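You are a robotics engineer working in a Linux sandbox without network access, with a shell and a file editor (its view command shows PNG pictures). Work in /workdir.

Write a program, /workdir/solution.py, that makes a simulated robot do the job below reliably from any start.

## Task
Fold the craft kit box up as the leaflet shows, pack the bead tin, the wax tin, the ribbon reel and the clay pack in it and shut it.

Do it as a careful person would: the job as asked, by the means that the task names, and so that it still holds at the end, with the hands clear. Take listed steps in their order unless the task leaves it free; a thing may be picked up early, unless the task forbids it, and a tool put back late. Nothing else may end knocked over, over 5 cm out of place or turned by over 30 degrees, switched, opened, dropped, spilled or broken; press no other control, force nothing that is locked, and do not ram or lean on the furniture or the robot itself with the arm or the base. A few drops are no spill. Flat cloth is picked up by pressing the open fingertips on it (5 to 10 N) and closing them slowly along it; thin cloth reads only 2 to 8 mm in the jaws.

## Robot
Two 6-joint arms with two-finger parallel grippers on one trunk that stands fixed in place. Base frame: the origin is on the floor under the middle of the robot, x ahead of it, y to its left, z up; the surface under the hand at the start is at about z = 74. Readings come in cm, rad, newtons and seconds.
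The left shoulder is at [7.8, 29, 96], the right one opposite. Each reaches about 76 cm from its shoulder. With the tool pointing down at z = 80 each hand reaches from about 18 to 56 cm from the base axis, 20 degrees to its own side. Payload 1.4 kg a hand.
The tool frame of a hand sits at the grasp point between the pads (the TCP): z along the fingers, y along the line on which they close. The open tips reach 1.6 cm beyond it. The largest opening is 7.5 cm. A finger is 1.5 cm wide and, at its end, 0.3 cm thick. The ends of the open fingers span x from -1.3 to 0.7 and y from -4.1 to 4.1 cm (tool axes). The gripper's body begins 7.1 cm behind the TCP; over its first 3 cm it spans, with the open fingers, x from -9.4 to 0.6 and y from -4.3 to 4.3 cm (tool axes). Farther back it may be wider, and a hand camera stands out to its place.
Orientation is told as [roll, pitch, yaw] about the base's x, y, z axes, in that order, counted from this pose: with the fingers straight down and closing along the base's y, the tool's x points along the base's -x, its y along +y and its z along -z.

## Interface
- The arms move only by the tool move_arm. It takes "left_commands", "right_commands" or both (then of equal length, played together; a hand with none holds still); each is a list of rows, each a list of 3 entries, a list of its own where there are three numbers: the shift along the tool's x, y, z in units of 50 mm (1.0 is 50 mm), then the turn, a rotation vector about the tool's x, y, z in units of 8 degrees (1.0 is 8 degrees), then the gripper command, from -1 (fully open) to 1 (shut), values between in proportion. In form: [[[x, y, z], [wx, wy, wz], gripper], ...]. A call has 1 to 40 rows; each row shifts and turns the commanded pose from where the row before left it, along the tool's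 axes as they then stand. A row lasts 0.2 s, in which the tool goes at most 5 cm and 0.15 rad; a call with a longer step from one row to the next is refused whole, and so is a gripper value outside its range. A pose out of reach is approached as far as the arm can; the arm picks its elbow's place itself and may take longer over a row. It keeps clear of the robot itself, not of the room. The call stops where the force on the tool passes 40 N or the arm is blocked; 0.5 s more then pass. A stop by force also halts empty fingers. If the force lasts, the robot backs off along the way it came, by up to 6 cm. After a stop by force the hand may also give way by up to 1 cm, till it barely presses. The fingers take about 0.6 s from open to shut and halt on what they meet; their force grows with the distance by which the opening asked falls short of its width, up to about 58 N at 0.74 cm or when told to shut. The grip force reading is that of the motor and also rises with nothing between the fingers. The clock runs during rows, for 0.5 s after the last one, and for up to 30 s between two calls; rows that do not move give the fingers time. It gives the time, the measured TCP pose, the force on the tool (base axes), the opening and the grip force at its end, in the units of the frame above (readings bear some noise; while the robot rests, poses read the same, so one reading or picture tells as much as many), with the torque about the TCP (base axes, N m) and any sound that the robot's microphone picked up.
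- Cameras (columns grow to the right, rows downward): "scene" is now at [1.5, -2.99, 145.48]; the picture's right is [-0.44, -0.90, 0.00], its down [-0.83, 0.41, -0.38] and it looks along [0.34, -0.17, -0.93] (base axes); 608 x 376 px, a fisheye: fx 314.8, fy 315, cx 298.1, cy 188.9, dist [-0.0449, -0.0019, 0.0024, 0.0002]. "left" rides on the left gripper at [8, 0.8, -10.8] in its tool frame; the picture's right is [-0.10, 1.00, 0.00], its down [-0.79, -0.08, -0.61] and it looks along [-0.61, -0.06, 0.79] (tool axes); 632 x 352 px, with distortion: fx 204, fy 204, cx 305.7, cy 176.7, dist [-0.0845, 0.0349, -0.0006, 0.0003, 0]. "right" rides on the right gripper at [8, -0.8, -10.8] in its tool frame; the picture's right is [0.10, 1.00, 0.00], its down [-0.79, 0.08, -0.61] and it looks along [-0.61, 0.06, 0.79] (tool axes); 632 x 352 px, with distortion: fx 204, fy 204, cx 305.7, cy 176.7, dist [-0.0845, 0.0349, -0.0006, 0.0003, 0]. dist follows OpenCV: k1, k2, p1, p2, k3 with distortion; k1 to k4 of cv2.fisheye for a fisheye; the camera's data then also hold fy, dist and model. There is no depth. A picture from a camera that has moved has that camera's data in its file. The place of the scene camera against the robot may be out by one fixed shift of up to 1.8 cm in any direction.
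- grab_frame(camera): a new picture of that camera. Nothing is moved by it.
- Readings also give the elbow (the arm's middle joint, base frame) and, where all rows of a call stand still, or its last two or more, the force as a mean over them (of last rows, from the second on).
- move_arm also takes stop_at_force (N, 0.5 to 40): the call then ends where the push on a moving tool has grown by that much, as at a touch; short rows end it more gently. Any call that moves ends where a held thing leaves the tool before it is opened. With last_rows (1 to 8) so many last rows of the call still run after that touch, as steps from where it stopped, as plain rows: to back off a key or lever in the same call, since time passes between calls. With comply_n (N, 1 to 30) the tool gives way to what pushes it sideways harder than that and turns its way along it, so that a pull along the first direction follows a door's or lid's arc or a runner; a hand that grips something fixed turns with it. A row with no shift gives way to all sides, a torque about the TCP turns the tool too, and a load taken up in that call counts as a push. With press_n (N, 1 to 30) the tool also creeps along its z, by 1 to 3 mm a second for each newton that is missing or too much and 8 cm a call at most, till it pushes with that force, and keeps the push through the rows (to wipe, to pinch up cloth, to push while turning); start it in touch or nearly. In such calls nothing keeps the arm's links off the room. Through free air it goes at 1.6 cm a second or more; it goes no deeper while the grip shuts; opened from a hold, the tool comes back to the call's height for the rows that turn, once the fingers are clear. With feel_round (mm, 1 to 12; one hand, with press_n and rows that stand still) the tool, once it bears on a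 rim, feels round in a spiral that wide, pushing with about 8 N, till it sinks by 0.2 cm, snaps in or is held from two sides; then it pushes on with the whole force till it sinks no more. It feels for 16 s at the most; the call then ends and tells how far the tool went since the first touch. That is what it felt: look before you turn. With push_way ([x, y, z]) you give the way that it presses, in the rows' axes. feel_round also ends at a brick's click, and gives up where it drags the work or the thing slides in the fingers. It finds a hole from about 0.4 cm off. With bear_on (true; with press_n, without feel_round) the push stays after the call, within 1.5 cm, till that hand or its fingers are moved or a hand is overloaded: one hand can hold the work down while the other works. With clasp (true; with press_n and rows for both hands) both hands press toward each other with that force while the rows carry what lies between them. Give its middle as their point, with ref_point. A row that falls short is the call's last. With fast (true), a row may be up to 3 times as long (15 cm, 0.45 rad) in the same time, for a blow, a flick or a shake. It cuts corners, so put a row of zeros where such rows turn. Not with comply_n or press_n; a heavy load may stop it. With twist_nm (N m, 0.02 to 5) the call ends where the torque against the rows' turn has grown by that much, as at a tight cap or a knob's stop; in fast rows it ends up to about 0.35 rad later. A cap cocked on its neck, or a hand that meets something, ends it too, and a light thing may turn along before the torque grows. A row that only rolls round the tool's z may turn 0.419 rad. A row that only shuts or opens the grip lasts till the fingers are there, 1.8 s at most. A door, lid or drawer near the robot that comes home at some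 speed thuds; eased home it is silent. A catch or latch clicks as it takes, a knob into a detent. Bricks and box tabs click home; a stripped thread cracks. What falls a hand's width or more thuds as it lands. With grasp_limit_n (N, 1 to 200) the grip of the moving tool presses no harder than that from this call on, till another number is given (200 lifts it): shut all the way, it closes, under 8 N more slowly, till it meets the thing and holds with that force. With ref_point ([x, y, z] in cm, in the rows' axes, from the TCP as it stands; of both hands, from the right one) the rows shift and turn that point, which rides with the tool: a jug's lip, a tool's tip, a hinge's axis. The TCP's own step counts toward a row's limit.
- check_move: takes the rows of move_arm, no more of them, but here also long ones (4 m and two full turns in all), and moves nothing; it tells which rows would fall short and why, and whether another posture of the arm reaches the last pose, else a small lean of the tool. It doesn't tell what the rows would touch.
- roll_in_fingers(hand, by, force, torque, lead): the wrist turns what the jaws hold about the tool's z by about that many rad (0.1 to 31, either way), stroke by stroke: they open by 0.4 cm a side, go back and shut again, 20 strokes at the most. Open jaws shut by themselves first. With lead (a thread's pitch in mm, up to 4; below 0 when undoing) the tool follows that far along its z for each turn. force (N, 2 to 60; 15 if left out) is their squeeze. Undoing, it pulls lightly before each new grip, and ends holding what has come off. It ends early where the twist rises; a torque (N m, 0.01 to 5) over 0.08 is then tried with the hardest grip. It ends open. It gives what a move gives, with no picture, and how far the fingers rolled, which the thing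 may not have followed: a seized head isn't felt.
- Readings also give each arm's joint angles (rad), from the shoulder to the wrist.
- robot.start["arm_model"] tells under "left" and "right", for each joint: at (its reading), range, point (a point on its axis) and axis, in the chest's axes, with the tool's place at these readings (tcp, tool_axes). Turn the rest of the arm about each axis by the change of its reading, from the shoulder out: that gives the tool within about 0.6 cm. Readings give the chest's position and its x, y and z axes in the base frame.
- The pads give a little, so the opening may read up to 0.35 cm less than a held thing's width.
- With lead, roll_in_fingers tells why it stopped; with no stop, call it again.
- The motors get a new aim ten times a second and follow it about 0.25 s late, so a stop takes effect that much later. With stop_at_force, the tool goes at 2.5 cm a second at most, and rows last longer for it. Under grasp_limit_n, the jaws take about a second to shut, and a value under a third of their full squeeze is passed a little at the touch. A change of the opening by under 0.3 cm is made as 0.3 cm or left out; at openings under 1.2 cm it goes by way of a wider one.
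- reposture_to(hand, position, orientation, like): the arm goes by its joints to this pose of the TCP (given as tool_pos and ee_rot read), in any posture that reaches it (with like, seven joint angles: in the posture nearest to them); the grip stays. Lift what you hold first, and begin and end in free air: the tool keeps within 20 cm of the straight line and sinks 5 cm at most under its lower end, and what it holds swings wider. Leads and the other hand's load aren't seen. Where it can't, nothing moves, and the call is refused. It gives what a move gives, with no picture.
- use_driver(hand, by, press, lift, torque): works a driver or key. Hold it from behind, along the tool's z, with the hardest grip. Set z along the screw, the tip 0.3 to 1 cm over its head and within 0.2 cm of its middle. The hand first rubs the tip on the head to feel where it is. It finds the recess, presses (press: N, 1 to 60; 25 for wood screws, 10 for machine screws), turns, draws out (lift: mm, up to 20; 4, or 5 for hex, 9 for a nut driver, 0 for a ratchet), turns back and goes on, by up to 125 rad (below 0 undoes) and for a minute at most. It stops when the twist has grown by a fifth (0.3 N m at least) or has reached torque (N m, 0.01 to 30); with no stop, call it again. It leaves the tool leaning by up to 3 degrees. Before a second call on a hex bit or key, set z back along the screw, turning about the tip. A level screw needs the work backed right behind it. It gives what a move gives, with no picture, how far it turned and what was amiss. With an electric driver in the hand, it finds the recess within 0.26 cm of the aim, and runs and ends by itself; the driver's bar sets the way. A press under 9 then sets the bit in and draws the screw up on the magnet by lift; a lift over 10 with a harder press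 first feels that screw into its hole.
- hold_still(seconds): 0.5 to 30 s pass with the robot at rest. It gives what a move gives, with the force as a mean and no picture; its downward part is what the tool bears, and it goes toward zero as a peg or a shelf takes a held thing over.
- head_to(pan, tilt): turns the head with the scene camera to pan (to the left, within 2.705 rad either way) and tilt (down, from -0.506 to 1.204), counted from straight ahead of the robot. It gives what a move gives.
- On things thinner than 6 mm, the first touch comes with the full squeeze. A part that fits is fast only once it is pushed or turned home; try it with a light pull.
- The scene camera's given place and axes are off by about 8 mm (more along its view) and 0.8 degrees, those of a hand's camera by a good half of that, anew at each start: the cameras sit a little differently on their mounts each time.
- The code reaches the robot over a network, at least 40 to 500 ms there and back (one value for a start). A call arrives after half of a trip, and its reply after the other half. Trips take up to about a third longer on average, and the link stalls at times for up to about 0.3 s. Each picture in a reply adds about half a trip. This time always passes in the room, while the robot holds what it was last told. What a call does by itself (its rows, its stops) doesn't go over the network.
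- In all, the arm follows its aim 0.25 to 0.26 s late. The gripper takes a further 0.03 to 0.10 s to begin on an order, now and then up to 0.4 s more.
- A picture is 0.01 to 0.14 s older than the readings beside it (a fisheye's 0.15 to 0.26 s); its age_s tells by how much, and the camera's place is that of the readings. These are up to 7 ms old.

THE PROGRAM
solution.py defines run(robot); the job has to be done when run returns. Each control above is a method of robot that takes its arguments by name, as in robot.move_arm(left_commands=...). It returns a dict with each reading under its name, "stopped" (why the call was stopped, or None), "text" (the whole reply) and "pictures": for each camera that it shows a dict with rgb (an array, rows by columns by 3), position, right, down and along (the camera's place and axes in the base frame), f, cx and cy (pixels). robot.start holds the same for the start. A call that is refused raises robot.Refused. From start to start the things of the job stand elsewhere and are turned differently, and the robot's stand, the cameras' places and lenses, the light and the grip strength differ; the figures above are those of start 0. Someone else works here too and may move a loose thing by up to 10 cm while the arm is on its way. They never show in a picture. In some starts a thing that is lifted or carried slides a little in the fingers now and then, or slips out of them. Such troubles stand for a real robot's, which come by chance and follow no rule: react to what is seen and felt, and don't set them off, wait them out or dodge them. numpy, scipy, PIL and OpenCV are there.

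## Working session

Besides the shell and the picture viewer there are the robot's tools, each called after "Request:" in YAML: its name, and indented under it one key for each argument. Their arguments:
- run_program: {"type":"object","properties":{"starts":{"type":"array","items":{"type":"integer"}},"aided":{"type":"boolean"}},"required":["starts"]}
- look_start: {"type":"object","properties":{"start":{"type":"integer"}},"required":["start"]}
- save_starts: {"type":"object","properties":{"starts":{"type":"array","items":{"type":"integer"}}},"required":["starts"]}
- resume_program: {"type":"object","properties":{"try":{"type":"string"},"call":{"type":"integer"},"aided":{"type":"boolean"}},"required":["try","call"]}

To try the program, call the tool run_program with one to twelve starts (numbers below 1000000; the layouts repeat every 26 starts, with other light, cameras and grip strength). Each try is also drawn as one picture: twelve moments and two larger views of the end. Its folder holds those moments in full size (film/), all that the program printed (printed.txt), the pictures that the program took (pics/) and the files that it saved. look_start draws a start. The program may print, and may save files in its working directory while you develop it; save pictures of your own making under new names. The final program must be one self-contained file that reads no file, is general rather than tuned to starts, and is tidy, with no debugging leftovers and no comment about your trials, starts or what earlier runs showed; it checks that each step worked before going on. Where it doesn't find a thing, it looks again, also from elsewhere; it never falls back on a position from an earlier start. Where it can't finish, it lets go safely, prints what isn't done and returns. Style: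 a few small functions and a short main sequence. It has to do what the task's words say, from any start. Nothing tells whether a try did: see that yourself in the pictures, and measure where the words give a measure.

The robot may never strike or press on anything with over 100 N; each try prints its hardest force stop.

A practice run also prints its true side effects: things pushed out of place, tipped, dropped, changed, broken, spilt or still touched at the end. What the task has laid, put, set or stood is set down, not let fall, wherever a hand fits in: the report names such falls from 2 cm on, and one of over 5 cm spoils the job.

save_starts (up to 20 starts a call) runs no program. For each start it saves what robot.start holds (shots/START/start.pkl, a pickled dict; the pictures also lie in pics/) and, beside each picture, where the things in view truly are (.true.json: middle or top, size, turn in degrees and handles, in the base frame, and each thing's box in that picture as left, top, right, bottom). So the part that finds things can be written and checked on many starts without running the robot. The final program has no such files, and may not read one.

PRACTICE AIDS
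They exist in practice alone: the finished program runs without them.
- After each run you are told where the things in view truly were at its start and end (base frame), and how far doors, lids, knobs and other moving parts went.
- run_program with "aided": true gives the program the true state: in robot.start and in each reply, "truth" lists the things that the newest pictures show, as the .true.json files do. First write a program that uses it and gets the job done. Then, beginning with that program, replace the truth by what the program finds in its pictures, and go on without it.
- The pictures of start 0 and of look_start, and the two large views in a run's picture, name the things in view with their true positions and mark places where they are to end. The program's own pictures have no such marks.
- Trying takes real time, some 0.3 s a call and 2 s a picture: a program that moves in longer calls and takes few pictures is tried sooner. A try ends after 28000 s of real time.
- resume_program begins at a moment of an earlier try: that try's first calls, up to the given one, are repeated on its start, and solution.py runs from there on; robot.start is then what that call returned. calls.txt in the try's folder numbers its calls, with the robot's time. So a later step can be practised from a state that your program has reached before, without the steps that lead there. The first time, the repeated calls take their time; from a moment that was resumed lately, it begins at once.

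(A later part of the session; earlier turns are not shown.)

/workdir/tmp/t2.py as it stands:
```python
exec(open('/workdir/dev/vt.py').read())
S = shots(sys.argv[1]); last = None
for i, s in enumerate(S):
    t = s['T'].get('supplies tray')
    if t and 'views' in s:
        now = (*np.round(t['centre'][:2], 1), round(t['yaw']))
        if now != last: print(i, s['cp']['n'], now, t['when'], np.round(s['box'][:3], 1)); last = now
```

```bash
cd /workdir; cat dev/p5_5pack.py
```

```text
# ---------------------------------------------------------------- packing

# A supply's colour beside the tray's grey (logs of red, green and blue), how far down its flank has that colour,
# its length and width, and the grip that it bears.
Supply = namedtuple('Supply', 'name colour flank length width grip')
SUPPLIES = [Supply('bead tin', (0.6, 0.6, 0.6), 0, 4.8, 4.8, 12), Supply('wax tin', (0.5, 0.32, -0.24), 1.6, 4.2, 4.2, 12),
            Supply('ribbon reel', (0.45, -0.18, 0), 0, 4.6, 4.6, 10), Supply('clay pack', (0.5, 0.07, -0.27), 1.6, 5.6, 3.8, 5)]
SLOTS = [(3.7, 3.25), (3.7, -3.25), (-2.0, 3.25), (-2.0, -3.25)]
CELL, DRAW = 0.2, 4.0


def grid(half):
    return np.dstack(np.meshgrid(*[np.arange(-half, half + CELL / 2, CELL)] * 2, 0)[:3])


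def stencil(supply, yaw, slant):
    """Weights that add up the supply's top and flank, as seen at this slant, and take off a band round them."""
    u, v, _ = np.moveaxis(np.abs([(grid(6) + depth * slant) @ turn(2, yaw) for depth in np.linspace(0, supply.flank, 3)]), -1, 0)
    out = np.hypot(u, v) - supply.width / 2 if supply.length == supply.width else np.maximum(u - supply.length / 2, v - supply.width / 2)
    inside, band = out.min(0) < -0.1, np.abs(out.min(0) - 0.5) < 0.5
    return (inside / inside.sum() - band / band.sum()).astype(np.float32)


def tray_grey(view, tray, box):
    """The log of the commonest hue on the tray's floor, if enough of that is seen."""
    floor = put(tray, np.array(list(product(range(-9, 10), range(-9, 10), [TABLE + 0.4]))))[None]
    colours = np.log(view.sample(floor, view.rgb)[view.sample(floor, view.unhidden(box.rim())) > 0.9] + 10)
    alike = np.linalg.norm(np.diff(colours)[:, None] - np.diff(colours), axis=-1) < 0.08
    return np.median(colours[alike[alike.sum(1).argmax()]], 0) if len(colours) > 80 else None


def likeness(colours, grey, supply):
    """How near colours are to a supply's hue, or to what glaring light makes of it; a white one has to be bright."""
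    shades = np.log(colours + 10) - grey
    plain, glaring = shades - supply.colour, shades - np.minimum(np.add(supply.colour, 0.2), np.log(258) - grey)
    off = np.minimum(np.linalg.norm(np.diff(plain), axis=-1), np.hypot(np.linalg.norm(np.diff(glaring), axis=-1), glaring.mean(-1)))
    bright = 1 if np.ptp(supply.colour) else np.clip(2 * shades.mean(-1) + 0.1, 0, 2)
    return (np.clip(0.32 - off, 0, 0.22) * bright).astype(np.float32)


def find_supply(view, grey, supply, near, span, hiding):
    """How clearly a supply shows near a place, and a frame that lies where and as it does."""
    points, far = grid(span + 4) + vec(near.x, near.y, TABLE + 2.2), np.linalg.norm(grid(span + 4), axis=-1) / span
    like = likeness(view.sample(points, cv2.GaussianBlur(view.rgb, (0, 0), 0.7)), grey, supply)
    for operation, size in ((cv2.MORPH_CLOSE, 9), (cv2.MORPH_TOPHAT, 37)):
        like = cv2.morphologyEx(like, operation, cv2.getStructuringElement(cv2.MORPH_ELLIPSE, (size, size)))
    like = np.minimum(like, 0.22) * view.sample(points, view.unhidden(*hiding, margin=-0.3))
    yaws = range(0, 180 if supply.length > supply.width else 1, 10)
    slant = np.clip((near.origin - view.eye) / (view.eye[2] - TABLE - 1.3), -1.3, 1.3) * (1, 1, 0)
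    scores = np.array([cv2.filter2D(like, -1, stencil(supply, yaw, slant)) for yaw in yaws]) * (far < 1) * (1 - 0.15 * far)
    turned, *cell = np.unravel_index(scores.argmax(), scores.shape)
    return scores.max(), Box(*points[tuple(cell)][:2], yaws[turned])


def beside(points, spots):
    """How far points are from supplies that lie at these spots."""
    return np.min([np.maximum(np.hypot(points[..., 0] - spot.x, points[..., 1] - spot.y) - 2.5, points[..., 2] - TABLE - 2.2)
                   for spot in [Box(0, 999, 0), *spots]], 0)


def in_the_way(supply, spot, free):
    """How far a supply in the box reaches under the tuck or a wing, or into a free slot."""
    size = vec(supply.length, supply.width, 0)
    depth, breadth, _ = np.abs(turn(2, spot.yaw * (supply.length > supply.width))) @ size / 2
    return max(depth - spot.x - 5.75, breadth + abs(spot.y) - 7.3, *(4.5 - np.hypot(spot.x - u, spot.y - v) for u, v in free))


def astride(u, v, z, pitch, heading, width, push=0):
    """Jaws round a supply that lies at u, v, their ends so far over its ground."""
    x = np.interp(pitch, (-30, 0, 45), (-1.3, -0.5, 0.7))
    low = max((corner - x) * np.sin(np.radians(pitch)) for corner in (-1.3, 0.7))
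    return Box(0, 0, 0).way(vec(u, v, z + low + 0.35), pose(pitch, heading=heading), width, (0, 0, -push), vec(x, 0, 1.6))


def pickings(supply, avoid, gap):
    """From a place with a good view down to a supply, with jaws that are open by this gap beyond it, and up again."""
    options, oblong = [], supply.length > supply.width
    for heading, (pitch, short) in product(range(0, 360, 15), [*product((-25, -12, 0, 10, 20, 30, 38, 45), [0]), *[(45, 1)] * oblong]):
        askew, endwise = oblong * abs((heading + 45) % 90 - 45), oblong and 45 < heading % 180 < 135
        if askew + short <= 15 * (not endwise):
            back, size = -turn(2, heading)[:2, 0], supply.length if endwise else supply.width
            ways = [astride(*max(pitch - 20, 0) / 4 * back, 8 + max(pitch, 0) / 10, min(pitch, 32), heading, OPEN)]
            ways += [astride(*(short + z * max(pitch, 0) / 130) * back, z, pitch, heading, min(size + gap + askew / 15, OPEN), push)
                     for z, push in ((4, 0), (0, 2), (4, 0))]
            options.append((abs(pitch - 10) / 4 + askew + 12 * endwise + 15 * short, ways, (pitch, size)))
    return Moves(options, avoid, tray=False)


def layings(box, supply, pick, free, taken):
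    """From the box's middle down to a free slot, and up again; the hand is pitched much as it was when it took the supply."""
    (held, size), options = pick.notes, []
    headings = [a for a in range(0, 360, 15) if supply.length == supply.width or abs((a + 45) % 90 - 45) <= 15]
    for slot, heading, pitch in product(free, headings, held + np.arange(-24, 17, 8)):
        steps = (0.4, 4.2, 0, 0), (1, 3.6, 0, 0), (1, 0, 0, 1.5), (1, 0, size + 1, 0), (1, 8, size + 1, 0)
        askew = (supply.length > supply.width) * (heading % 90 > 0)
        depth = supply.length if (heading % 180 in (0, 15, 165)) == (size == supply.width) else supply.width
        front = slot[0] < 0
        cost = abs(pitch - held) ** 2 / 30 + 8 * askew + 5 * ((supply.width > 4.5) == front) + (3 + 12 * front) * (depth > 5)
        options.append((cost, [astride(*share * vec(*slot), z, pitch, heading, width, push) for share, z, width, push in steps],
                        (*slot, 90 * (depth == supply.width))))
    return Moves(options, lambda balls: np.minimum(box.distance(balls, WALLS), beside(balls, taken)), sides=(pick.arm.side,))


def tray_hooks(heading, far):
    """Shut fingers inside the tray's rim draw it against this heading."""
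    rim = 9.8 / np.abs(turn(2, heading)[:2, 0]).max()
    steps = (2, 9, 0, 0), (2, 0, 0, 3), (0, 0, 1.5, 3), (-far, 0, 3, 3), (1 - far, 1, 0, 0), (1 - far, 6, 0, 0)
    return Moves([(pitch / 4, [astride(*(inside - rim) * turn(2, heading)[:2, 0], z, pitch, heading, 0)._replace(force=turn(2, heading) @ vec(-pull, 0, -push))
                               for inside, z, pull, push in steps], None) for pitch in (15, 25, 35)], tray=False)


class Packer:
    """Takes the supplies into the box one by one; the spots of those that are packed are kept in the box's axes."""

    def __init__(self, job):
        self.job, self.rig, self.greys, self.tries = job, job.rig, {}, Counter()
        self.loose, self.packed, self.shift = dict.fromkeys(SUPPLIES, Box(*job.room.tray)), {}, np.zeros(3)

    def spot(self, supply):
        box, inner = self.job.box, self.packed.get(supply)
        return Box(*box.world((inner.x, inner.y, 0))[:2], box.yaw + inner.yaw) if inner else self.loose[supply]

    def note(self, supply, spot, packed):
        """Files a supply as packed or as loose."""
        (self.loose if packed else self.packed).pop(supply, None)
        (self.packed if packed else self.loose)[supply] = spot

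    def sighted(self, view, supply, span):
        """Looks for a supply round where it was, within this span if it is loose; tells whether it is there."""
        box, loose = self.job.box, supply in self.loose
        if (grey := tray_grey(view, self.job.room.tray, box)) is not None:
            self.greys[view.camera] = grey
        if (grey := self.greys.get(view.camera, self.greys.get('scene'))) is None:
            return False
        walls = [box.world([box.on(panel, *corner) for corner in PANELS[panel][3]]) for panel in WALLS]
        score, spot = find_supply(view, grey, supply, self.spot(supply), span if loose else 4.5, walls * loose)
        if score > 0.075:
            u, v, _ = box.local(spot.origin)
            packed = max(abs(u), abs(v)) < 7
            self.note(supply, Box(u, v, spot.yaw - box.yaw) if packed else spot, packed)
        return score > 0.075

    def seek(self):
        """Sees where the box and the supplies are; one that has been missed is looked for farther afield."""
        self.job.park(*self.rig.arms)
        self.job.sight.expect(place=0.5)
        self.job.sight.update([scene := self.job.sight.view('scene')])
        self.track_tray(scene)
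        for supply in SUPPLIES:
            self.sighted(scene, supply, min(12 + 7 * self.tries['look', supply], 33))

    def slots(self):
        """The slots of the packed supplies, and those that are free."""
        order = min(permutations(SLOTS), key=lambda order: sum((spot.x - u) ** 2 + (spot.y - v) ** 2 for spot, (u, v) in zip(self.packed.values(), order)))
        return dict(zip(self.packed, order)), order[len(self.packed):]

    def picks(self, supply):
        """The good plans for taking a supply, one for each arm and pitch, the cheapest first."""
        spot, box = self.spot(supply), self.job.box
        others = [self.spot(other) for other in SUPPLIES if other is not supply]
        world = lambda balls: spot.world(balls - TABLE * Z)
        moves = pickings(supply, lambda balls: np.minimum(box.distance(world(balls), WALLS), beside(world(balls), others)), OPEN if supply in self.loose else 2)
        plans = sorted((plan.crowded() for arm in self.rig.arms for plan in moves.plans(arm, [spot], self.job.room, 40)), key=lambda plan: plan.cost)
        return [plan for i, plan in enumerate(plans)
                if plan.cost < plans[0].cost + 20 and not any(other.arm is plan.arm and other.notes == plan.notes for other in plans[:i])]

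    def plan_carry(self, supply, picks):
        """The pick that goes best with laying the supply into the box, and the plan for that."""
        box, shape = self.job.box, self.job.box.moved()
        lays = [layings(shape, supply, pick, self.slots()[1], self.packed.values()) for pick in picks]
        costs = [pick.cost + min(lay.best([pick.arm], [box], self.job.room).cost, 30 + max(20 - pick.notes[0], 0)) for pick, lay in zip(picks, lays)]
        spread = shape.folded(front=0, back=0, **dict.fromkeys(SIDES.values(), 0))
        return picks[np.argmin(costs)], *self.job.arrange(lays[np.argmin(costs)], shapes=[spread], toll=self.lid_in_the_way, content=20)

    def lid_in_the_way(self, places):
        """The cost of having to carry the supplies high over the open lid."""
        x, y, _ = np.moveaxis(self.job.room.tray - places, -1, 0)
        return np.interp(np.cos(np.arctan2(y, x) - np.radians(places[..., 2])), (0.4, 0.7), (0, 28))

    def track_tray(self, scene):
        """Sees where the tray is, and how far that is from where it stood at first."""
        job, first = self.job, self.job.first_view.correct(self.job.sight.errors[CAMERAS['scene']])
        start, now = (find_tray(view, around(place, 9, 36)) for view, place in ((first, job.room.tray - self.shift), (scene, job.room.tray)))
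        if start is not None and now is not None:
            job.room.tray, self.shift = now, (now - start) * (1, 1, 0)

    def draw_tray(self, spot):
        """Draws the tray a little nearer, to bring its far corner within reach; it has to stay near its place."""
        room, arm = self.job.room, min(self.rig.arms, key=lambda arm: np.hypot(spot.x - 6, spot.y - 30 * arm.side))
        heading = np.degrees(np.arctan2(spot.y - 30 * arm.side, spot.x - 6))
        away, aside, _ = self.shift @ turn(2, heading)
        far = away + np.sqrt(max(DRAW ** 2 - aside ** 2, 0))
        self.tries['draw'] += 1 if far > 0.6 else 4
        if far > 0.6:
            plan = tray_hooks(heading - room.tray[2], far + 0.4 * (self.tries['draw'] - 1)).best([arm], [Box(*room.tray)], room)
            self.job.travel(arm, plan.at(Box(*room.tray))[0]._replace(width=OPEN))
            if (tray := find_tray(self.job.sight.view(arm.name), around(room.tray, 3, 9))) is not None:
                room.tray = tray
            arm.go(*plan.at(Box(*room.tray)), step=0.8)
            room.tray, self.shift = (place - far * turn(2, heading)[:, 0] for place in (room.tray, self.shift))

    def pick_up(self, supply, plan):
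        """Looks from close by and takes a supply; gives the ways that led to it, or None if it lies elsewhere."""
        arm, before = plan.arm, self.spot(supply)
        self.job.make_way(plan)
        self.job.posture = arm, arm.solve(plan.at(before)[0])
        self.job.travel(arm, plan.at(before)[0])
        if not self.sighted(self.job.sight.view(arm.name), supply, 11):
            self.tries['look', supply] += 1
            if self.tries['look', supply] % 3:
                raise Halted(f'the {supply.name} is not seen')
        spot = self.spot(supply)
        turned = (supply.length > supply.width) * ((spot.yaw - before.yaw + 90) % 180 - 90)
        if abs(turned) > 30 or np.linalg.norm(spot.origin - before.origin) > 3:
            return None
        _, *ways = plan.at(Box(spot.x, spot.y, before.yaw + turned))
        arm.go(ways[0], step=1.3)
        if arm.descend(ways[1]) > 1.4 or not self.holds(arm, supply, plan.notes[1]):
            self.job.let_go(arm)
            raise Halted(f'the {supply.name} is missed')
        return ways

    def holds(self, arm, supply, size):
        arm.grip(0, supply.grip, still=4)
        return abs(arm.width() - size) < 0.8

    def release(self, arm, supply, spot):
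        """Opens just enough, rises, and looks at what is left in the box."""
        opened = arm.way._replace(width=arm.width() + 1, force=np.zeros(3))
        arm.go(opened, step=9, still=2)
        self.note(supply, spot, True)
        arm.go(lifted(opened, 8.5), step=1.5)
        self.sighted(self.job.sight.view(arm.name), supply, 0)

    def lay_down(self, supply, plan, size, source):
        """Sets a supply down in its slot, farther out if it comes to lie on a neighbour; if it cannot get there, it is put back."""
        arm = plan.arm
        for attempt in range(3):
            with suppress(Halted):
                arm.go(lifted(source[2]._replace(width=0) if attempt == 0 else arm.way, 4), step=1.3)
                self.job.approach(plan, laden=True)
                x, y, _ = self.job.box.world(np.sign(plan.notes) * (0.6, 0.9, 0) * min(attempt, 1))
                _, over, down, *_ = plan.at(self.job.box.moved(x, y, self.job.box.yaw))
                arm.go(over, step=1.3)
                if arm.descend(down) < 0.55 + 0.7 * attempt and arm.width() > size - 0.8:
                    return self.release(arm, supply, Box(*plan.notes))
            if not self.holds(arm, supply, size):
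                self.note(supply, Box(*arm.point()[:2], 0), False)
                self.tries['look', supply] += 3
                raise Halted(f'the {supply.name} has slipped')
        self.job.travel(arm, source[0]._replace(width=0), laden=True)
        arm.go(source[1]._replace(width=0), source[1], source[2])
        self.job.blame()

    def fetch(self, supply):
        for _ in range(3):
            spot, picks = self.spot(supply), self.picks(supply)
            far = np.hypot(spot.x - 6, abs(spot.y) - 30) > 61 and np.abs(within(self.job.room.tray, spot.origin)).max() < 10
            if picks[0].cost > 35 and far and self.tries['draw'] < 4:
                return self.draw_tray(spot)
            if picks[0].cost > 500:
                raise Failed(f'the {supply.name} is out of reach')
            pick, lay = self.plan_carry(supply, picks)
            if source := self.pick_up(supply, pick):
                return self.lay_down(supply, lay, pick.notes[1], source)

    def astray(self):
        """A packed supply that is in the way and within reach; each try at moving it makes a little more pass."""
        excess = {supply: in_the_way(supply, spot, self.slots()[1]) - 0.06 * self.tries['nudge', supply] ** 2 for supply, spot in self.packed.items()}
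        return next((supply for supply in sorted(excess, key=excess.get, reverse=True) if excess[supply] > 0 and self.picks(supply)[0].cost < 90), None)

    def nudge(self, supply):
        """Takes a packed supply again and moves it to its slot, so low that it pushes its neighbours along."""
        slot, spot, plan = self.slots()[0][supply], self.packed[supply], self.picks(supply)[0]
        arm, shift = plan.arm, self.job.box.R @ vec(slot[0] - spot.x, slot[1] - spot.y, 0)
        self.tries['nudge', supply] += 1
        if self.pick_up(supply, plan):
            goal = arm.point() + shift
            for _ in range(2):
                there = arm.way._replace(at=arm.way.at + (goal - arm.point()) * (1, 1, 0), force=np.zeros(3))
                arm.go(lifted(arm.way, there.at[2] - TABLE + 0.9), raised(there, 0.9), there, step=0.6)
            self.release(arm, supply, Box(*slot, spot.yaw))


def pack_supplies(job):
    packer = Packer(job)
    for _ in range(30):
        try:
            packer.seek()
            if supply := packer.astray():
                packer.nudge(supply)
            elif packer.loose:
                packer.fetch(min(packer.loose, key=lambda supply: packer.picks(supply)[0].cost - 4 * (supply.length - supply.width)))
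            else:
                break
        except Halted:
            job.blame()
            job.withdraw()
    if packer.loose:
        raise Failed(f"the {' and the '.join(supply.name for supply in packer.loose)} could not be packed")
    job.room.heap = 0.5
```

```bash
cd /workdir; grep -nE "pick c|lay c|NUDGE|items|seen|draw c|sighted|tray" runs/070_start66/log.txt | cut -c1-260 | head -60; python3 tmp/t2.py 070_start66 | tail -40
```

```text
88: pick c475 wax tin l5 30.0,4.2 True w4.1 dz0.4 F4
90: lay c484 wax tin l0 -2.00,-3.25 h120 True dz0.2 F8
92: pick c492 bead tin l5 30.0,4.8 True w4.7 dz0.5 F5
94: lay c501 bead tin l3 3.70,3.25 h180 True dz0.4 F5
98: pick c517 clay pack r25 45.0,3.8 True w4.0 dz-0.0 F4
100: lay c533 clay pack r11 3.70,-3.25 h-0 True dz0.4 F6
102: draw c538 [57.8  1.3 59.6] [-3.4  2.1 -0. ] true 62.6,-1.3,74.5 y58
104: draw c543 [58.2  1.1 57.9] [-3.5  2.  -0. ] true 56.3,-1.1,74.5 y39
106: pick c559 ribbon reel r12 38.0,4.6 True w4.9 dz0.2 F4
108: lay c568 ribbon reel r5 -2.00,3.25 h-0 True dz0.1 F5
110:   items 4.0,2.8,1.2 -1.1,-4.8,1.2 -1.6,3.0,1.2 4.6,-4.4,1.2
112:   seen 24.8+0.0
119:   seen 89.2+89.9
24 119 (62.1, -1.4, -122) 118 [40.  20.5 20.9]
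51 226 (62.2, -1.2, -123) 222 [42.5  9.2 56.1]
53 233 (62.5, -1.3, -122) 230 [42.4  9.1 56.1]
68 288 (62.6, -1.3, -122) 287 [ 37.7  -3.3 115.6]
126 545 (56.3, -1.1, -141) 542 [35.7 11.1 90.4]
```

```bash
cd /workdir; sed -n 96,108p runs/070_start66/log.txt | cut -c1-260; awk '$1>=533 && $1<=548' runs/070_start66/moves.txt | cut -c1-250; head -3 runs/070_start66/moves.txt; ls runs/070_start66 | grep -E "5[34][0-9]"
```

```text
   lies wax  False -1.3,-4.0 -1.0,-4.5,1.2
   slide l2 59,35,218 37,9,98 38,9,98
 pick c517 clay pack r25 45.0,3.8 True w4.0 dz-0.0 F4
   close True 5.7,-3.8
 lay c533 clay pack r11 3.70,-3.25 h-0 True dz0.4 F6
   lies clay True 5.0,-4.4 4.6,-4.3,1.2
 draw c538 [57.8  1.3 59.6] [-3.4  2.1 -0. ] true 62.6,-1.3,74.5 y58
   lies wax  True -1.0,-4.7 -1.2,-4.8,1.2
 draw c543 [58.2  1.1 57.9] [-3.5  2.  -0. ] true 56.3,-1.1,74.5 y39
   slide l1 36,11,90 34,15,60 34,15,61
 pick c559 ribbon reel r12 38.0,4.6 True w4.9 dz0.2 F4
   close True -1.5,3.4
 lay c568 ribbon reel r5 -2.00,3.25 h-0 True dz0.1 F5
534 r rows 22 t1120.0 at 28.8,-28.0,98.2 miss -0.2,0.0,0.2 lead -0.6,-0.3,-0.1 1 deg want 0,0,0 F 1,-1,0 w4.8/4.8 g0 [37.9 9.3 y97] 
536 l rows 13 t1123.9 at 55.4,2.2,83.4 miss -0.3,-0.3,-0.1 lead 0.7,-0.1,-0.3 1 deg want 0,0,0 F -1,1,0 w7.5/7.5 g0 [37.9 9.3 y97] 
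538 l rows 32 t1131.0 at 49.7,4.7,80.3 miss 0.1,-0.0,-0.2 lead 0.3,-0.3,1.6 1 deg want 0,0,0 F 0,-1,-1 w0.0/0.0 g40 [35.9 10.7 y90] 
539 l rows 14 t1134.4 at 28.8,28.0,98.3 miss -0.2,0.0,0.3 lead -0.6,0.0,-0.1 1 deg want 0,0,0 F 1,-1,1 w0.0/0.0 g40 [35.9 10.7 y90] 
541 l rows 13 t1138.9 at 55.7,2.1,83.6 miss 0.1,-0.3,0.1 lead 0.4,-0.0,-0.5 1 deg want 0,0,0 F -0,0,1 w7.5/7.5 g0 [35.9 10.7 y90] 
543 l rows 32 t1146.0 at 50.1,5.4,80.2 miss 0.3,0.3,-0.3 lead 0.1,-0.6,1.6 2 deg want 0,0,0 F 0,0,-0 w0.0/0.0 g39 [35.8 10.9 y89] 
544 l rows 14 t1149.4 at 28.8,27.9,98.2 miss -0.2,-0.1,0.2 lead -0.6,0.2,-0.0 1 deg want 0,0,0 F 0,-0,1 w0.0/0.0 g40 [35.8 10.9 y89] 
546 l rows 14 t1154.3 at 44.8,12.9,82.4 miss 0.2,-0.3,-0.0 lead 0.2,-0.3,-0.6 1 deg want 0,0,0 F -1,0,0 w4.0/4.0 g0 [35.8 10.9 y89] 
548 l rows 10 t1157.7 at 44.4,13.1,76.3 miss -0.1,0.0,-0.2 lead -0.0,-0.2,-0.8 1 deg want 0,0,0 F -1,2,1 w0.2/0.0 g60 [35.9 10.9 y89 t4] B21
5 l rows 5 t3.8 at 28.7,28.1,98.1 miss -0.3,0.1,0.1 lead -0.6,-0.1,0.0 2 deg want 0,0,0 F 1,-1,0 w7.5/7.5 g0 [34.9 7.7 y69] 
7 r rows 8 t6.7 at 28.8,-28.0,98.1 miss -0.2,0.0,0.1 lead -0.6,-0.2,0.1 2 deg want 0,0,0 F 2,0,0 w7.5/7.5 g0 [34.9 7.7 y69] 
11 l rows 26 t15.4 at 34.5,5.6,81.9 miss -0.0,-0.3,-0.1 lead 0.3,-0.5,-0.3 1 deg want 0,0,0 F -0,2,-0 w6.0/6.0 g0 [34.9 7.7 y69] 
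seek533r.jpg
seek535s.jpg
seek540s.jpg
seek545s.jpg
```

```bash
cd /workdir; cat dev/p4_planning.py
```

```text
# ---------------------------------------------------------------- the room and the planner

# How far each point of the box's rim may lie beyond the table's edge.
OVERHANG = 2.5 + np.maximum(-7.65 - EDGES[0][::SPARSE, 0], 0)
# The lower rim of a supply in the jaws, from their ends, and places round the box where it can be lifted over the wall.
LOAD = turn(2, np.arange(0, 360, 45)) @ vec(2.9, 0, -0.5)
GATES = [(u, v, 4.3) for u, v in across([(-14, 4), (-2, 14.5), (-1, 18.5)])]


def square(half, z):
    return np.array([(s * half, t * half, z) for s, t in ((1, 1), (1, -1), (-1, -1), (-1, 1))])


def put(place, points):
    return points @ turn(2, place[2]).T + vec(*place[:2], 0)


def within(place, points):
    return (points - vec(*place[:2], TABLE)) @ turn(2, place[2])


def around(place, span, turns):
    return place[:, None] + np.outer((span, span, turns), (-1, 1))


def find_tray(view, ranges=((25, 75), (-42, 20), (0, 89))):
    """The tray is a grey square with the brighter and yellower table all round it."""
    ring = lambda half: np.array([a + (b - a) * t for a, b in zip(square(half, TABLE + 0.5), np.roll(square(half, TABLE + 0.5), 1, 0))
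                                  for t in np.arange(0, 1, 0.2)])
    light = np.log(cv2.GaussianBlur(view.rgb, (0, 0), 0.7) + 25) @ np.float32([3, 0, -1])
    size = int(31 * view.picture['f'] / np.linalg.norm(view.eye - vec(*np.mean(ranges, 1)[:2], TABLE))) | 1
    dark = np.minimum(cv2.morphologyEx(light, cv2.MORPH_BLACKHAT, np.ones((size, size))), 1) - 0.5
    place, contrast = locate([(view, dark * view.unhidden())], ring(9.3), ring(11.7), ranges, (1.5, 1.5, 9))
    return place if contrast > 0.45 else None


def find_leaflet(views, blank):
    """The leaflet leans back and bears rows of pink drawings."""
    face = lambda spots: np.array([(0.45 * up - 9.65, left, TABLE + 0.89 * up) for left, up in spots])
    drawings = [*product((-15.6, -5.2, 5.2, 15.6), (14.5, 23)), *product((-12, -9, 9, 12), (4, 7))]
    paper = [*product((-20.3, -10.4, 0, 10.4, 20.3), (14.5, 23)), *product((-19, -4, 0, 4, 19), (3, 8)), *product((-15.6, -5.2, 5.2, 15.6), (10.2, 19))]
    layers = [(view, np.maximum(view.pinkness(white=-1), -0.5) * view.unhidden(blank.rim())) for view in views]
    beside = lambda poses: (np.abs((blank.rim()[::2] - poses[:, None]) @ turn(2, poses[:, 2]))[..., :2] > (8, 19.5)).any(-1).all(-1)
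    place, contrast = locate(layers, face(drawings), face(paper), [(5, 70), (40, 70), (-30, 70)], (2, 2, 5), beside)
    return place if contrast > 0.3 else None


def find_table(view, blank):
    """How far the bright table is seen to go from the blank towards the robot."""
    points = blank.origin + turn(2, np.arange(100, 281, 5))[:, None, :, 0] * np.arange(8, 40, 0.5)[:, None]
    light, seen = view.sample(points, view.maps[..., 1]), view.clear(points.reshape(-1, 3)).reshape(len(points), -1)
    bright = (light > np.percentile(light[seen], 50) - 0.33) & seen
    return points[np.arange(len(points)), np.maximum(np.cumprod(bright, 1).sum(1) - 4, 0)]


class Room:
    """What the hands and the box have to keep clear of, and the part of the table that is sure to be there."""

    def __init__(self, tray, leaflet, table):
        self.tray, self.leaflet, self.heap = tray, leaflet, 2.2
        corners = put(tray, square(10.5, 0))
        known = np.vstack([corners, put(leaflet, square(1, 0) * (9.6, 21, 0)), table])
        hull = ConvexHull(np.vstack([known, known + turn(2, leaflet[2]) @ vec(20, 0, 0)])[:, :2])
        self.table, self.wall = hull.equations, min(corners[:, 1].min() - 3, -39)

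    def gaps(self, points):
        """How far points are from the robot's mount, the leaflet, the wall and the tray."""
        x, y, z = np.moveaxis(points, -1, 0)
        mount = np.hypot(np.maximum(x - MOUNT[0], 0), np.maximum(np.abs(z - MOUNT[1] + 4) - 4, 0)) - 2.2
        a, b, c = np.moveaxis(within(self.leaflet, points), -1, 0)
        leaflet = np.max([0.89 * (-9.65 - a) + 0.45 * c, a - 11, np.abs(b) - 21, c - 26.5], 0) - 2.5
        a, b, c = np.moveaxis(np.abs(within(self.tray, points)), -1, 0)
        supplies = np.max([a - 10.5, b - 10.5, c - self.heap], 0) - 1
        return np.array([mount, leaflet, y - self.wall, supplies])

    def clearance(self, points, tray=True):
        return self.gaps(points)[:3 + tray].min(0)

    def crowding(self, rim, allowed=0):
        """How much too near a box with this rim is to any of them."""
        return np.maximum(-np.moveaxis(self.gaps(rim).min(-1), 0, -1) - allowed, 0).max(-1)

    def strain(self, rim):
        """How badly a box with this rim is placed: too near to something, or far over the table's edge."""
        beyond = (rim[..., :2] @ self.table[:, :2].T + self.table[:, 2]).max(-1)
        return 1.5 * self.crowding(rim) + np.where(rim[..., 2] < TABLE + 1, beyond - OVERHANG, 0).max(-1, initial=0)


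def carried(way, box, goal):
    return way._replace(at=goal.world(box.local(way.at)), R=goal.R @ box.R.T @ way.R, force=goal.R @ box.R.T @ way.force)


class Plan(namedtuple('Plan', 'cost arm ways notes balls')):
    """One hand's ways for a box at the origin."""

    def at(self, box):
        return [carried(way, Box(0, 0, 0), Box(box.x, box.y, box.yaw)) for way in self.ways]

    def crowded(self, balls=None):
        """The plan made dearer for coming near to the other arm, which has these balls or else waits."""
        cost = self.waiting()[0] if balls is None else 15 * max(2.5 - apart(self.balls, balls), 0)
        return self._replace(cost=self.cost + cost)

    def waiting(self):
        """What it costs for the other hand to wait at home or high above it, and the better of these."""
        other = self.arm.rig.other(self.arm)
        return min(((cost + 15 * max(gap - apart(self.balls, arm_balls(other.side, other.solve(way), OPEN)), 0), way)
                    for cost, gap, way in ((0, 5, other.home), (5, 3, lifted(other.home, 38)))), key=lambda option: option[0])


def cheapest(plans):
    return min(plans, key=lambda plan: plan.cost)


class Moves:
    """The alternatives for one hand's part in a step: (cost, ways, notes) for a box at the origin.

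    avoid tells how far points are from what the hand must not touch; abreast ways are played along with the other hand's."""

    def __init__(self, options, avoid=None, tray=True, sides=(1, -1), abreast=False):
        costs, self.ways, self.notes = zip(*options)
        self.at, self.R, self.off, self.width, self.force = (np.array([[way[i] for way in ways] for ways in self.ways]) for i in range(5))
        balls = hand_balls(self.at - apply(self.R, self.off), self.R, self.width)
        low = (balls[..., 2] - HAND[:, 3] - TABLE)[..., HAND[:, 3] > 0.9].min((1, 2))
        self.costs, self.tray, self.sides, self.abreast = costs + 15 * np.maximum(1.5 - low, 0), tray, sides, abreast
        if avoid:
            self.costs += 30 * np.maximum(0.5 - (avoid(balls) - HAND[:, 3]).min((1, 2)), 0)

    def reach(self, arm, places, ways=slice(None)):
        """The joint angles and aims for each place of the box and each alternative, and the cost with the joints' ranges."""
        R, shift = turn(2, places[:, 2])[:, None, None], places[:, None, None] * (1, 1, 0)
        at, R, off, force = apply(R, self.at[:, ways]) + shift, R @ self.R[:, ways], self.off[:, ways], apply(R, self.force[:, ways])
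        q, aim = loaded(arm.side, at, R, off, force) if self.force.any() else [inverse(arm.side, at - apply(R, off), R)] * 2
        spare, stretched = np.minimum(slack(q), slack(aim)).min(2), np.maximum(0.85 - q[..., 2].min(2), 0)
        cramped = np.interp(spare, (-0.035, -0.03, 0.02, 0.2), (1000, 130, 36, 0))
        return q, aim, self.costs + cramped + 50 * stretched + arm.distrust(q) + 1000 * (arm.side not in self.sides)

    def estimate(self, arm, places):
        """Roughly the least cost at each of many places, going only by how the shoulder sees the box."""
        x, y = (places[:, :2] - (6, 30 * arm.side)).T
        seen, index = np.unique(np.round([np.hypot(x, y) / 3, (places[:, 2] - np.degrees(np.arctan2(y, x))) / 15]), axis=1, return_inverse=True)
        ahead = np.stack([6 + 3 * seen[0], np.full_like(seen[0], 30 * arm.side), 15 * seen[1]], -1)
        return np.concatenate([self.reach(arm, part, slice(1, None, 2))[2].min(1) for part in np.array_split(ahead, 8) if len(part)])[index.ravel()]

    def plans(self, arm, boxes, room, count=6):
        """The best few for an arm in this room, if the box is at any of these places."""
        q, aim, costs = self.reach(arm, np.array([(box.x, box.y, box.yaw) for box in boxes]))
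        likely = np.argsort(costs.max(0))[:10 * count]
        balls = arm_balls(arm.side, np.concatenate([aim, q])[:, likely], self.width[likely])
        lead = np.linalg.norm(balls[:len(boxes), ..., FINGER_BALL, :] - balls[len(boxes):, ..., FINGER_BALL, :], axis=-1).max((0, 2))
        costs = costs.max(0)[likely] + 20 * np.maximum((RADII - room.clearance(balls, self.tray)).max((0, 2, 3)), 0) + 10 * np.maximum(lead - LEAD, 0)
        return [Plan(costs[i], arm, self.ways[likely[i]], self.notes[likely[i]], balls[:, i]) for i in np.argsort(costs)[:count]]

    def best(self, arms, boxes, room):
        return cheapest(plan.crowded() for arm in arms for plan in self.plans(arm, boxes, room))


def share_out(rig, room, box, parts, helper=None):
    """The cheapest plans for one hand's parts of a step, after that for the other hand's help if any, and their cost."""
    options = []
    for arm in rig.arms:
        ranked = [part.plans(arm, [box], room) for part in parts]
        for aid in helper.plans(rig.other(arm), [box], room) if helper else [None]:
            beside = aid and (aid.balls if helper.abreast else aid.balls[:, -1:])
            plans = [aid] * bool(aid) + [cheapest(plan.crowded(beside) for plan in choice) for choice in ranked]
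            options.append((sum(plan.cost for plan in plans), plans))
    return min(options, key=lambda option: option[0])


def blend(a, b, t):
    return a.moved(a.x + (b.x - a.x) * t, a.y + (b.y - a.y) * t, a.yaw + (b.yaw - a.yaw) * t)


def upright(box):
    return [s for s, side in SIDES.items() if box.angles[side] > 60]


def places(room, box, shapes=()):
    """Places to which the box could be slid, and what that costs; shapes are what it is to be folded into there."""
    turns = np.arange(-180, 181, 10) if upright(box) else np.zeros(1)
    grid = np.array(list(product(np.arange(19, 59, 3.0), np.arange(-9, 34, 3.0), box.yaw + turns)))
    now, allowed = vec(box.x, box.y, box.yaw), np.maximum(-room.gaps(box.rim()).min(-1), 0)
    costs = np.linalg.norm((grid - now) * (0.25, 0.25, 0.08), axis=1)
    costs += 6 + 99 * (costs < 0.6) + np.maximum(np.abs(grid[:, 2] - box.yaw) - 100, 0) / 8
    for t, shape in [(1, shape) for shape in (box, *shapes)] + [(t, box) for t in np.arange(0.1, 0.9, 0.11)]:
        there = now + (grid - now) * t
        rims = shape.moved().rim() @ turn(2, -there[:, 2]) + there[:, None] * (1, 1, 0)
        costs += 20 * (room.strain(rims) if t == 1 else room.crowding(rims, allowed))
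        grid, costs = grid[costs < 60], costs[costs < 60]
    return grid, costs


def pose(pitch=0, roll=0, yaw=0, heading=0):
    """The turn of a tool that points down, is spun by yaw, then rolled and pitched forward along a heading."""
    return turn(2, heading) @ turn(1, -pitch) @ turn(0, roll) @ turn(2, yaw)


def lifted(way, z):
    return way._replace(at=vec(*way.at[:2], max(way.at[2], TABLE + z)), force=np.zeros(3))


def raised(way, rise):
    return way._replace(at=way.at + rise * Z)


def wall_grip(box, s, u, pitch, flip, roll, push, tilts):
    """Ways from above a side wall to a pinch on it, on through the tilts that the box may then be given, and to pushing it down."""
    R, leaning = turn(0, -s * roll) @ pose(pitch, yaw=flip), box.folded(**{SIDES[s]: 90 - roll})
    top, at = box.on(SIDES[s], u, s * 13.45), leaning.on(SIDES[s], u, s * 10.95)
    return [box.way(top + 3.5 * R[:, 2], R, 4), box.way(top - R[:, 2], R, 4), box.way(at, R, 3),
            *(box.folded(tilt).way(at, R, 0) for tilt in (box.tilt, *tilts)), box.way(at, R, 0, (0, 0, -push))]


def wall_grips(box, sides, spots=(-2, 2), rolls=(5,), push=0, courses=((0, ()),), shapes=(), pitches=range(-45, 46, 15)):
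    """courses are (cost, tilts); the hand keeps clear of the rest of the box, also of these shapes that it is folded into meanwhile."""
    options = [(cost + abs(pitch) / 10 + abs(roll - 5) / 5, wall_grip(box, s, u, pitch, flip, roll, push, tilts), (s, 87 - roll, tilts))
               for s, u, flip, pitch, roll, (cost, tilts) in product(sides, spots, (0, 180), pitches, rolls, courses)]
    panels = [panel for panel in PANELS if 'side' not in panel and ('ear' not in panel or box.angles[panel] > 30)]
    return Moves(options, lambda balls: np.hstack([box.distance(balls[:, :4], panels)] + [shape.distance(balls[:, -1:], panels) - 0.8 for shape in shapes]))


def handles(box):
    """Ways to get hold of the box in order to slide it: pinching a side that stands, or else pressing on the flat blank."""
    if upright(box):
        return wall_grips(box, upright(box))
    return Moves([(pitch / 10, [box.way(vec(u, 0, z), pose(pitch, heading=heading), 6, (0, 0, -push)) for z, push in ((8, 0), (1.2, 0), (0.3, 9))], None)
                  for u, heading, pitch in product((-2.5, 2.5, 18), range(-180, 180, 20), (0, 15, 30))])


class Job:
    """The robot with what it knows of the box and the room."""

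    def __init__(self, robot):
        self.rig = Rig(robot)
        self.sight, self.overfolds = Sight(self.rig), Counter()
        self.room = self.first_view = self.posture = None

    @property
    def box(self):
        return self.sight.box

    def survey(self):
        """Finds the blank, the tray and the leaflet."""
        self.rig.call('head_to', pan=0.8, tilt=1.0)
        views = [self.sight.view('left'), self.sight.view('scene')]
        for pan, out in ((0.15, 28), (0.3, 22), (0.0, 31)):
            for arm in self.rig.arms:
                arm.anchor()
                arm.go(lifted(arm.way, 20), arm.home._replace(at=vec(29, out * arm.side, TABLE + 24)), step=3)
            self.rig.call('head_to', pan=pan, tilt=1.1)
            scene = self.sight.view('scene')
            views.append(self.sight.view('left'))
            if self.sight.update([scene, views[-1]]) and (tray := find_tray(scene)) is not None:
                views = [view.correct(self.sight.errors[CAMERAS[view.camera]]) for view in views + [scene]]
                if (leaflet := find_leaflet(views, self.box)) is not None:
                    self.room, self.first_view = Room(tray, leaflet, find_table(scene, self.box)), scene
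                    return
        raise Failed('the blank, the tray or the leaflet was not found')

    def look(self, *arms, scene=True):
        """Brings the belief up to date; without scene, the hands' cameras will do if they find the box as expected."""
        hands = [self.sight.view(arm.name) for arm in arms or self.busy()]
        if (scene or not self.sight.update(hands)) and not self.sight.update(hands + [self.sight.view('scene')]):
            raise Halted('the box is not seen')

    def busy(self):
        return [arm for arm in self.rig.arms if np.linalg.norm(arm.way.at - arm.home.at) > 2]

    def withdraw(self):
        """Lets go and takes the hands up and away; if they are in each other's way, to the side first."""
        for aside in (0, 3, 5, 8):
            for arm in self.busy():
                arm.anchor()
            for arm in sorted(self.busy(), key=Arm.width, reverse=True):
                with suppress(Halted):
                    arm.grip(OPEN if arm.width() > 0.7 else 4)
                    arm.go(lifted(arm.way._replace(at=arm.way.at + vec(0, aside * arm.side, 0)), 12), step=2)
            for arm in self.busy():
                with suppress(Halted):
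                    self.park(arm)

    def blame(self):
        """Makes the next plans keep away from the posture last used."""
        if self.posture:
            arm, q = self.posture
            arm.failures.append(q)
            self.posture = None

    def complete(self, what, done, work, tries):
        """Works and looks till the box is as it should be."""
        for _ in range(tries):
            try:
                if self.sight.guesses != ({},):
                    self.look()
                if done():
                    return
                before = self.box
                work()
                self.look()
                if all(abs(self.box.angles[panel] - before.angles[panel]) < 6 for panel in PANELS):
                    self.blame()
            except Halted:
                self.blame()
                self.withdraw()
                self.sight.expect(guesses=(*self.sight.guesses, *self.box.rests()), place=1.5)
        if self.sight.guesses != ({},) or not done():
            raise Failed(what)

    def travel(self, arm, goal, laden=False):
        """Takes a hand to a way by its joints, as low over the box and the room as is safe.

        A load is kept near the table up to the box, and lifted only over its wall."""
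        start, fixed = arm.here(goal), self.rig.other(arm).balls()[:, None]
        back = goal._replace(at=vec(30, 20 * arm.side, TABLE), R=pose(10, heading=-20 * arm.side) @ DOWN)
        routes = [[lifted(way, z) for way in (start, *[back] * detour, goal)] for z in (0, 9, 13, 18, 24) for detour in range(1 + (z > 9))]
        for spot, z in product(GATES * laden, (7.2, 9.5)):
            gate = goal._replace(at=self.box.world(spot))
            if slack(arm.solve(gate)) > 0.1:
                low = [way._replace(at=vec(*way.at[:2], gate.at[2])) for way in arm.ways(arm.path([start, gate], 0.25), goal)]
                routes.append([*low, lifted(gate, z), lifted(goal, z)])

        def risk(q):
            balls = arm_balls(arm.side, q, max(goal.width, arm.way.width)) + arm.shift
            near = np.maximum(RADII - np.minimum(self.room.clearance(balls), self.box.distance(balls) - 1.2 - laden), 0).max(1)
            if laden:
                load = np.array([way.at for way in arm.ways(q, goal)])[:, None] + LOAD
                near += 3 * np.maximum(1.3 - np.minimum(self.room.clearance(load) + 1, self.box.distance(load)), 0).max(1)
                near += 0.1 * (load[:, 0, 2] > TABLE + 5)
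            return near.sum() + max(2.5 - apart(balls, fixed), 0) * 10 + 0.03 * len(q)

        arm.go(*arm.ways(min((arm.path([start, *route, goal]) for route in routes), key=risk), goal), step=4.5)

    def park(self, *arms):
        for arm in sorted(arms, key=lambda arm: -np.linalg.norm((arm.way.at - arm.home.at)[:2])):
            if arm in self.busy():
                self.travel(arm, arm.home._replace(width=arm.way.width))

    def make_way(self, plan):
        """Takes the other hand to where it waits, unless it is there or higher."""
        other, way = self.rig.other(plan.arm), plan.waiting()[1]
        if np.linalg.norm(other.way.at - lifted(way, other.way.at[2] - TABLE).at) > 2:
            self.travel(other, way._replace(width=other.way.width))

    def approach(self, plan, alone=True, laden=False):
        """Brings a hand to its plan's first way and looks at the box from there; gives the ways for where the box is."""
        if alone:
            self.make_way(plan)
        self.posture = plan.arm, plan.arm.solve(plan.at(self.box)[1])
        for _ in range(3):
            before = self.box
            self.travel(plan.arm, plan.at(before)[0], laden)
            self.sight.expect(place=0.15)
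            self.look(plan.arm, scene=False)
            if np.abs(self.box.rim() - before.rim()).max() < 2.5:
                break
        return plan.at(self.box)

    def take(self, plan):
        """Gets hold of the box; a side that is pinched comes to stand as the jaws do."""
        *ways, last = self.approach(plan)
        plan.arm.go(*ways[:4], step=1.5, still=2 * (last.width == 0), grasp_limit_n=200)
        if last.width == 0:
            s, angle, _ = plan.notes
            if self.box.angles['front'] < 80:
                self.sight.expect(self.box.folded(**{SIDES[s]: angle}), **{SIDES[s]: 5})
            if plan.arm.width() > 1.5:
                raise Halted('the pinch has missed')
        if last.force.any():
            plan.arm.go(last)

    def let_go(self, arm):
        free = arm.way._replace(force=np.zeros(3))
        opened = free._replace(width=np.clip(arm.width() + 2, 3, OPEN))
        arm.go(free, opened, opened, opened, opened._replace(at=free.at - 6 * free.R[:, 2]), step=1.5)

    def slide(self, plan, goal):
        self.take(plan)
        start, held = self.box, plan.arm.way
        drag = 0.5 * np.linalg.norm(held.force) * unit(goal.origin - start.origin)
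        self.sight.expect(goal, place=1.5)
        plan.arm.go(*(carried(held, start, blend(start, goal, t))._replace(force=held.force + drag) for t in np.linspace(0, 1, 9)), step=1.3)
        self.let_go(plan.arm)
        self.look()

    def first_slide(self, grips, goal):
        """What it costs to take the box to a place with one grip or else two, and the first grip with the place that it leads to."""
        stops = [blend(self.box, goal, t) for t in (0, 0.25, 0.5, 0.75, 1)]
        grip = grips.best(self.rig.arms, stops[::2], self.room)
        if grip.cost < 60:
            return grip.cost / 2, grip, goal
        first, second = (grips.best(self.rig.arms, part, self.room) for part in (stops[:3], stops[2:]))
        return min((grip.cost / 2, grip, goal), (20 + (first.cost + second.cost) / 2, first, stops[2]), key=lambda option: option[0])

    def better_place(self, least, parts, helper, shapes, toll):
        """A grip and a place to slide the box to, such that the slide and the step together cost less than this."""
        box, grips, move = self.box, handles(self.box.moved()), None
        grid, costs = places(self.room, box, shapes)
        costs += toll(grid)
        hopes = costs + np.min([sum(part.estimate(arm, grid) for part in parts) + (helper.estimate(self.rig.other(arm), grid) if helper else 0)
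                                for arm in self.rig.arms], 0) if len(grid) else costs
        for _ in range(50):
            if not len(grid) or hopes.min() > least - 2:
                break
            i = hopes.argmin()
            goal = box.moved(*grid[i])
            cost = costs[i] + share_out(self.rig, self.room, goal, parts, helper)[0]
            if cost < least:
                effort, *first = self.first_slide(grips, goal)
                cost += effort
                if cost < least:
                    least, move = cost, first
            hopes += 0.5 * np.clip(cost - hopes[i], 0, 40) * np.exp(-np.sum(((grid - grid[i]) / (5, 5, 15)) ** 2, 1))
            hopes[i] = np.inf
        return move

    def arrange(self, *parts, helper=None, shapes=(), toll=lambda places: 0, content=8):
        """Slides the box to where these parts of a step are done best, if that is worth while; gives their plans."""
        floor = sum(part.costs.min() for part in parts + (helper,) * bool(helper))
        for attempt in range(4):
            box = self.box
            cost, plans = share_out(self.rig, self.room, box, parts, helper)
            place = vec(box.x, box.y, box.yaw)
            cost += toll(place) + 20 * max([self.room.strain(shape.moved(*place).rim()) for shape in shapes], default=0)
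            least = cost - 8 * attempt
            if attempt == 3 or least < floor + content or not (move := self.better_place(least, parts, helper, shapes, toll)):
                break
            self.slide(*move)
        if cost > 180:
            raise Failed('no place was found where the hands can reach the box')
        return plans
```

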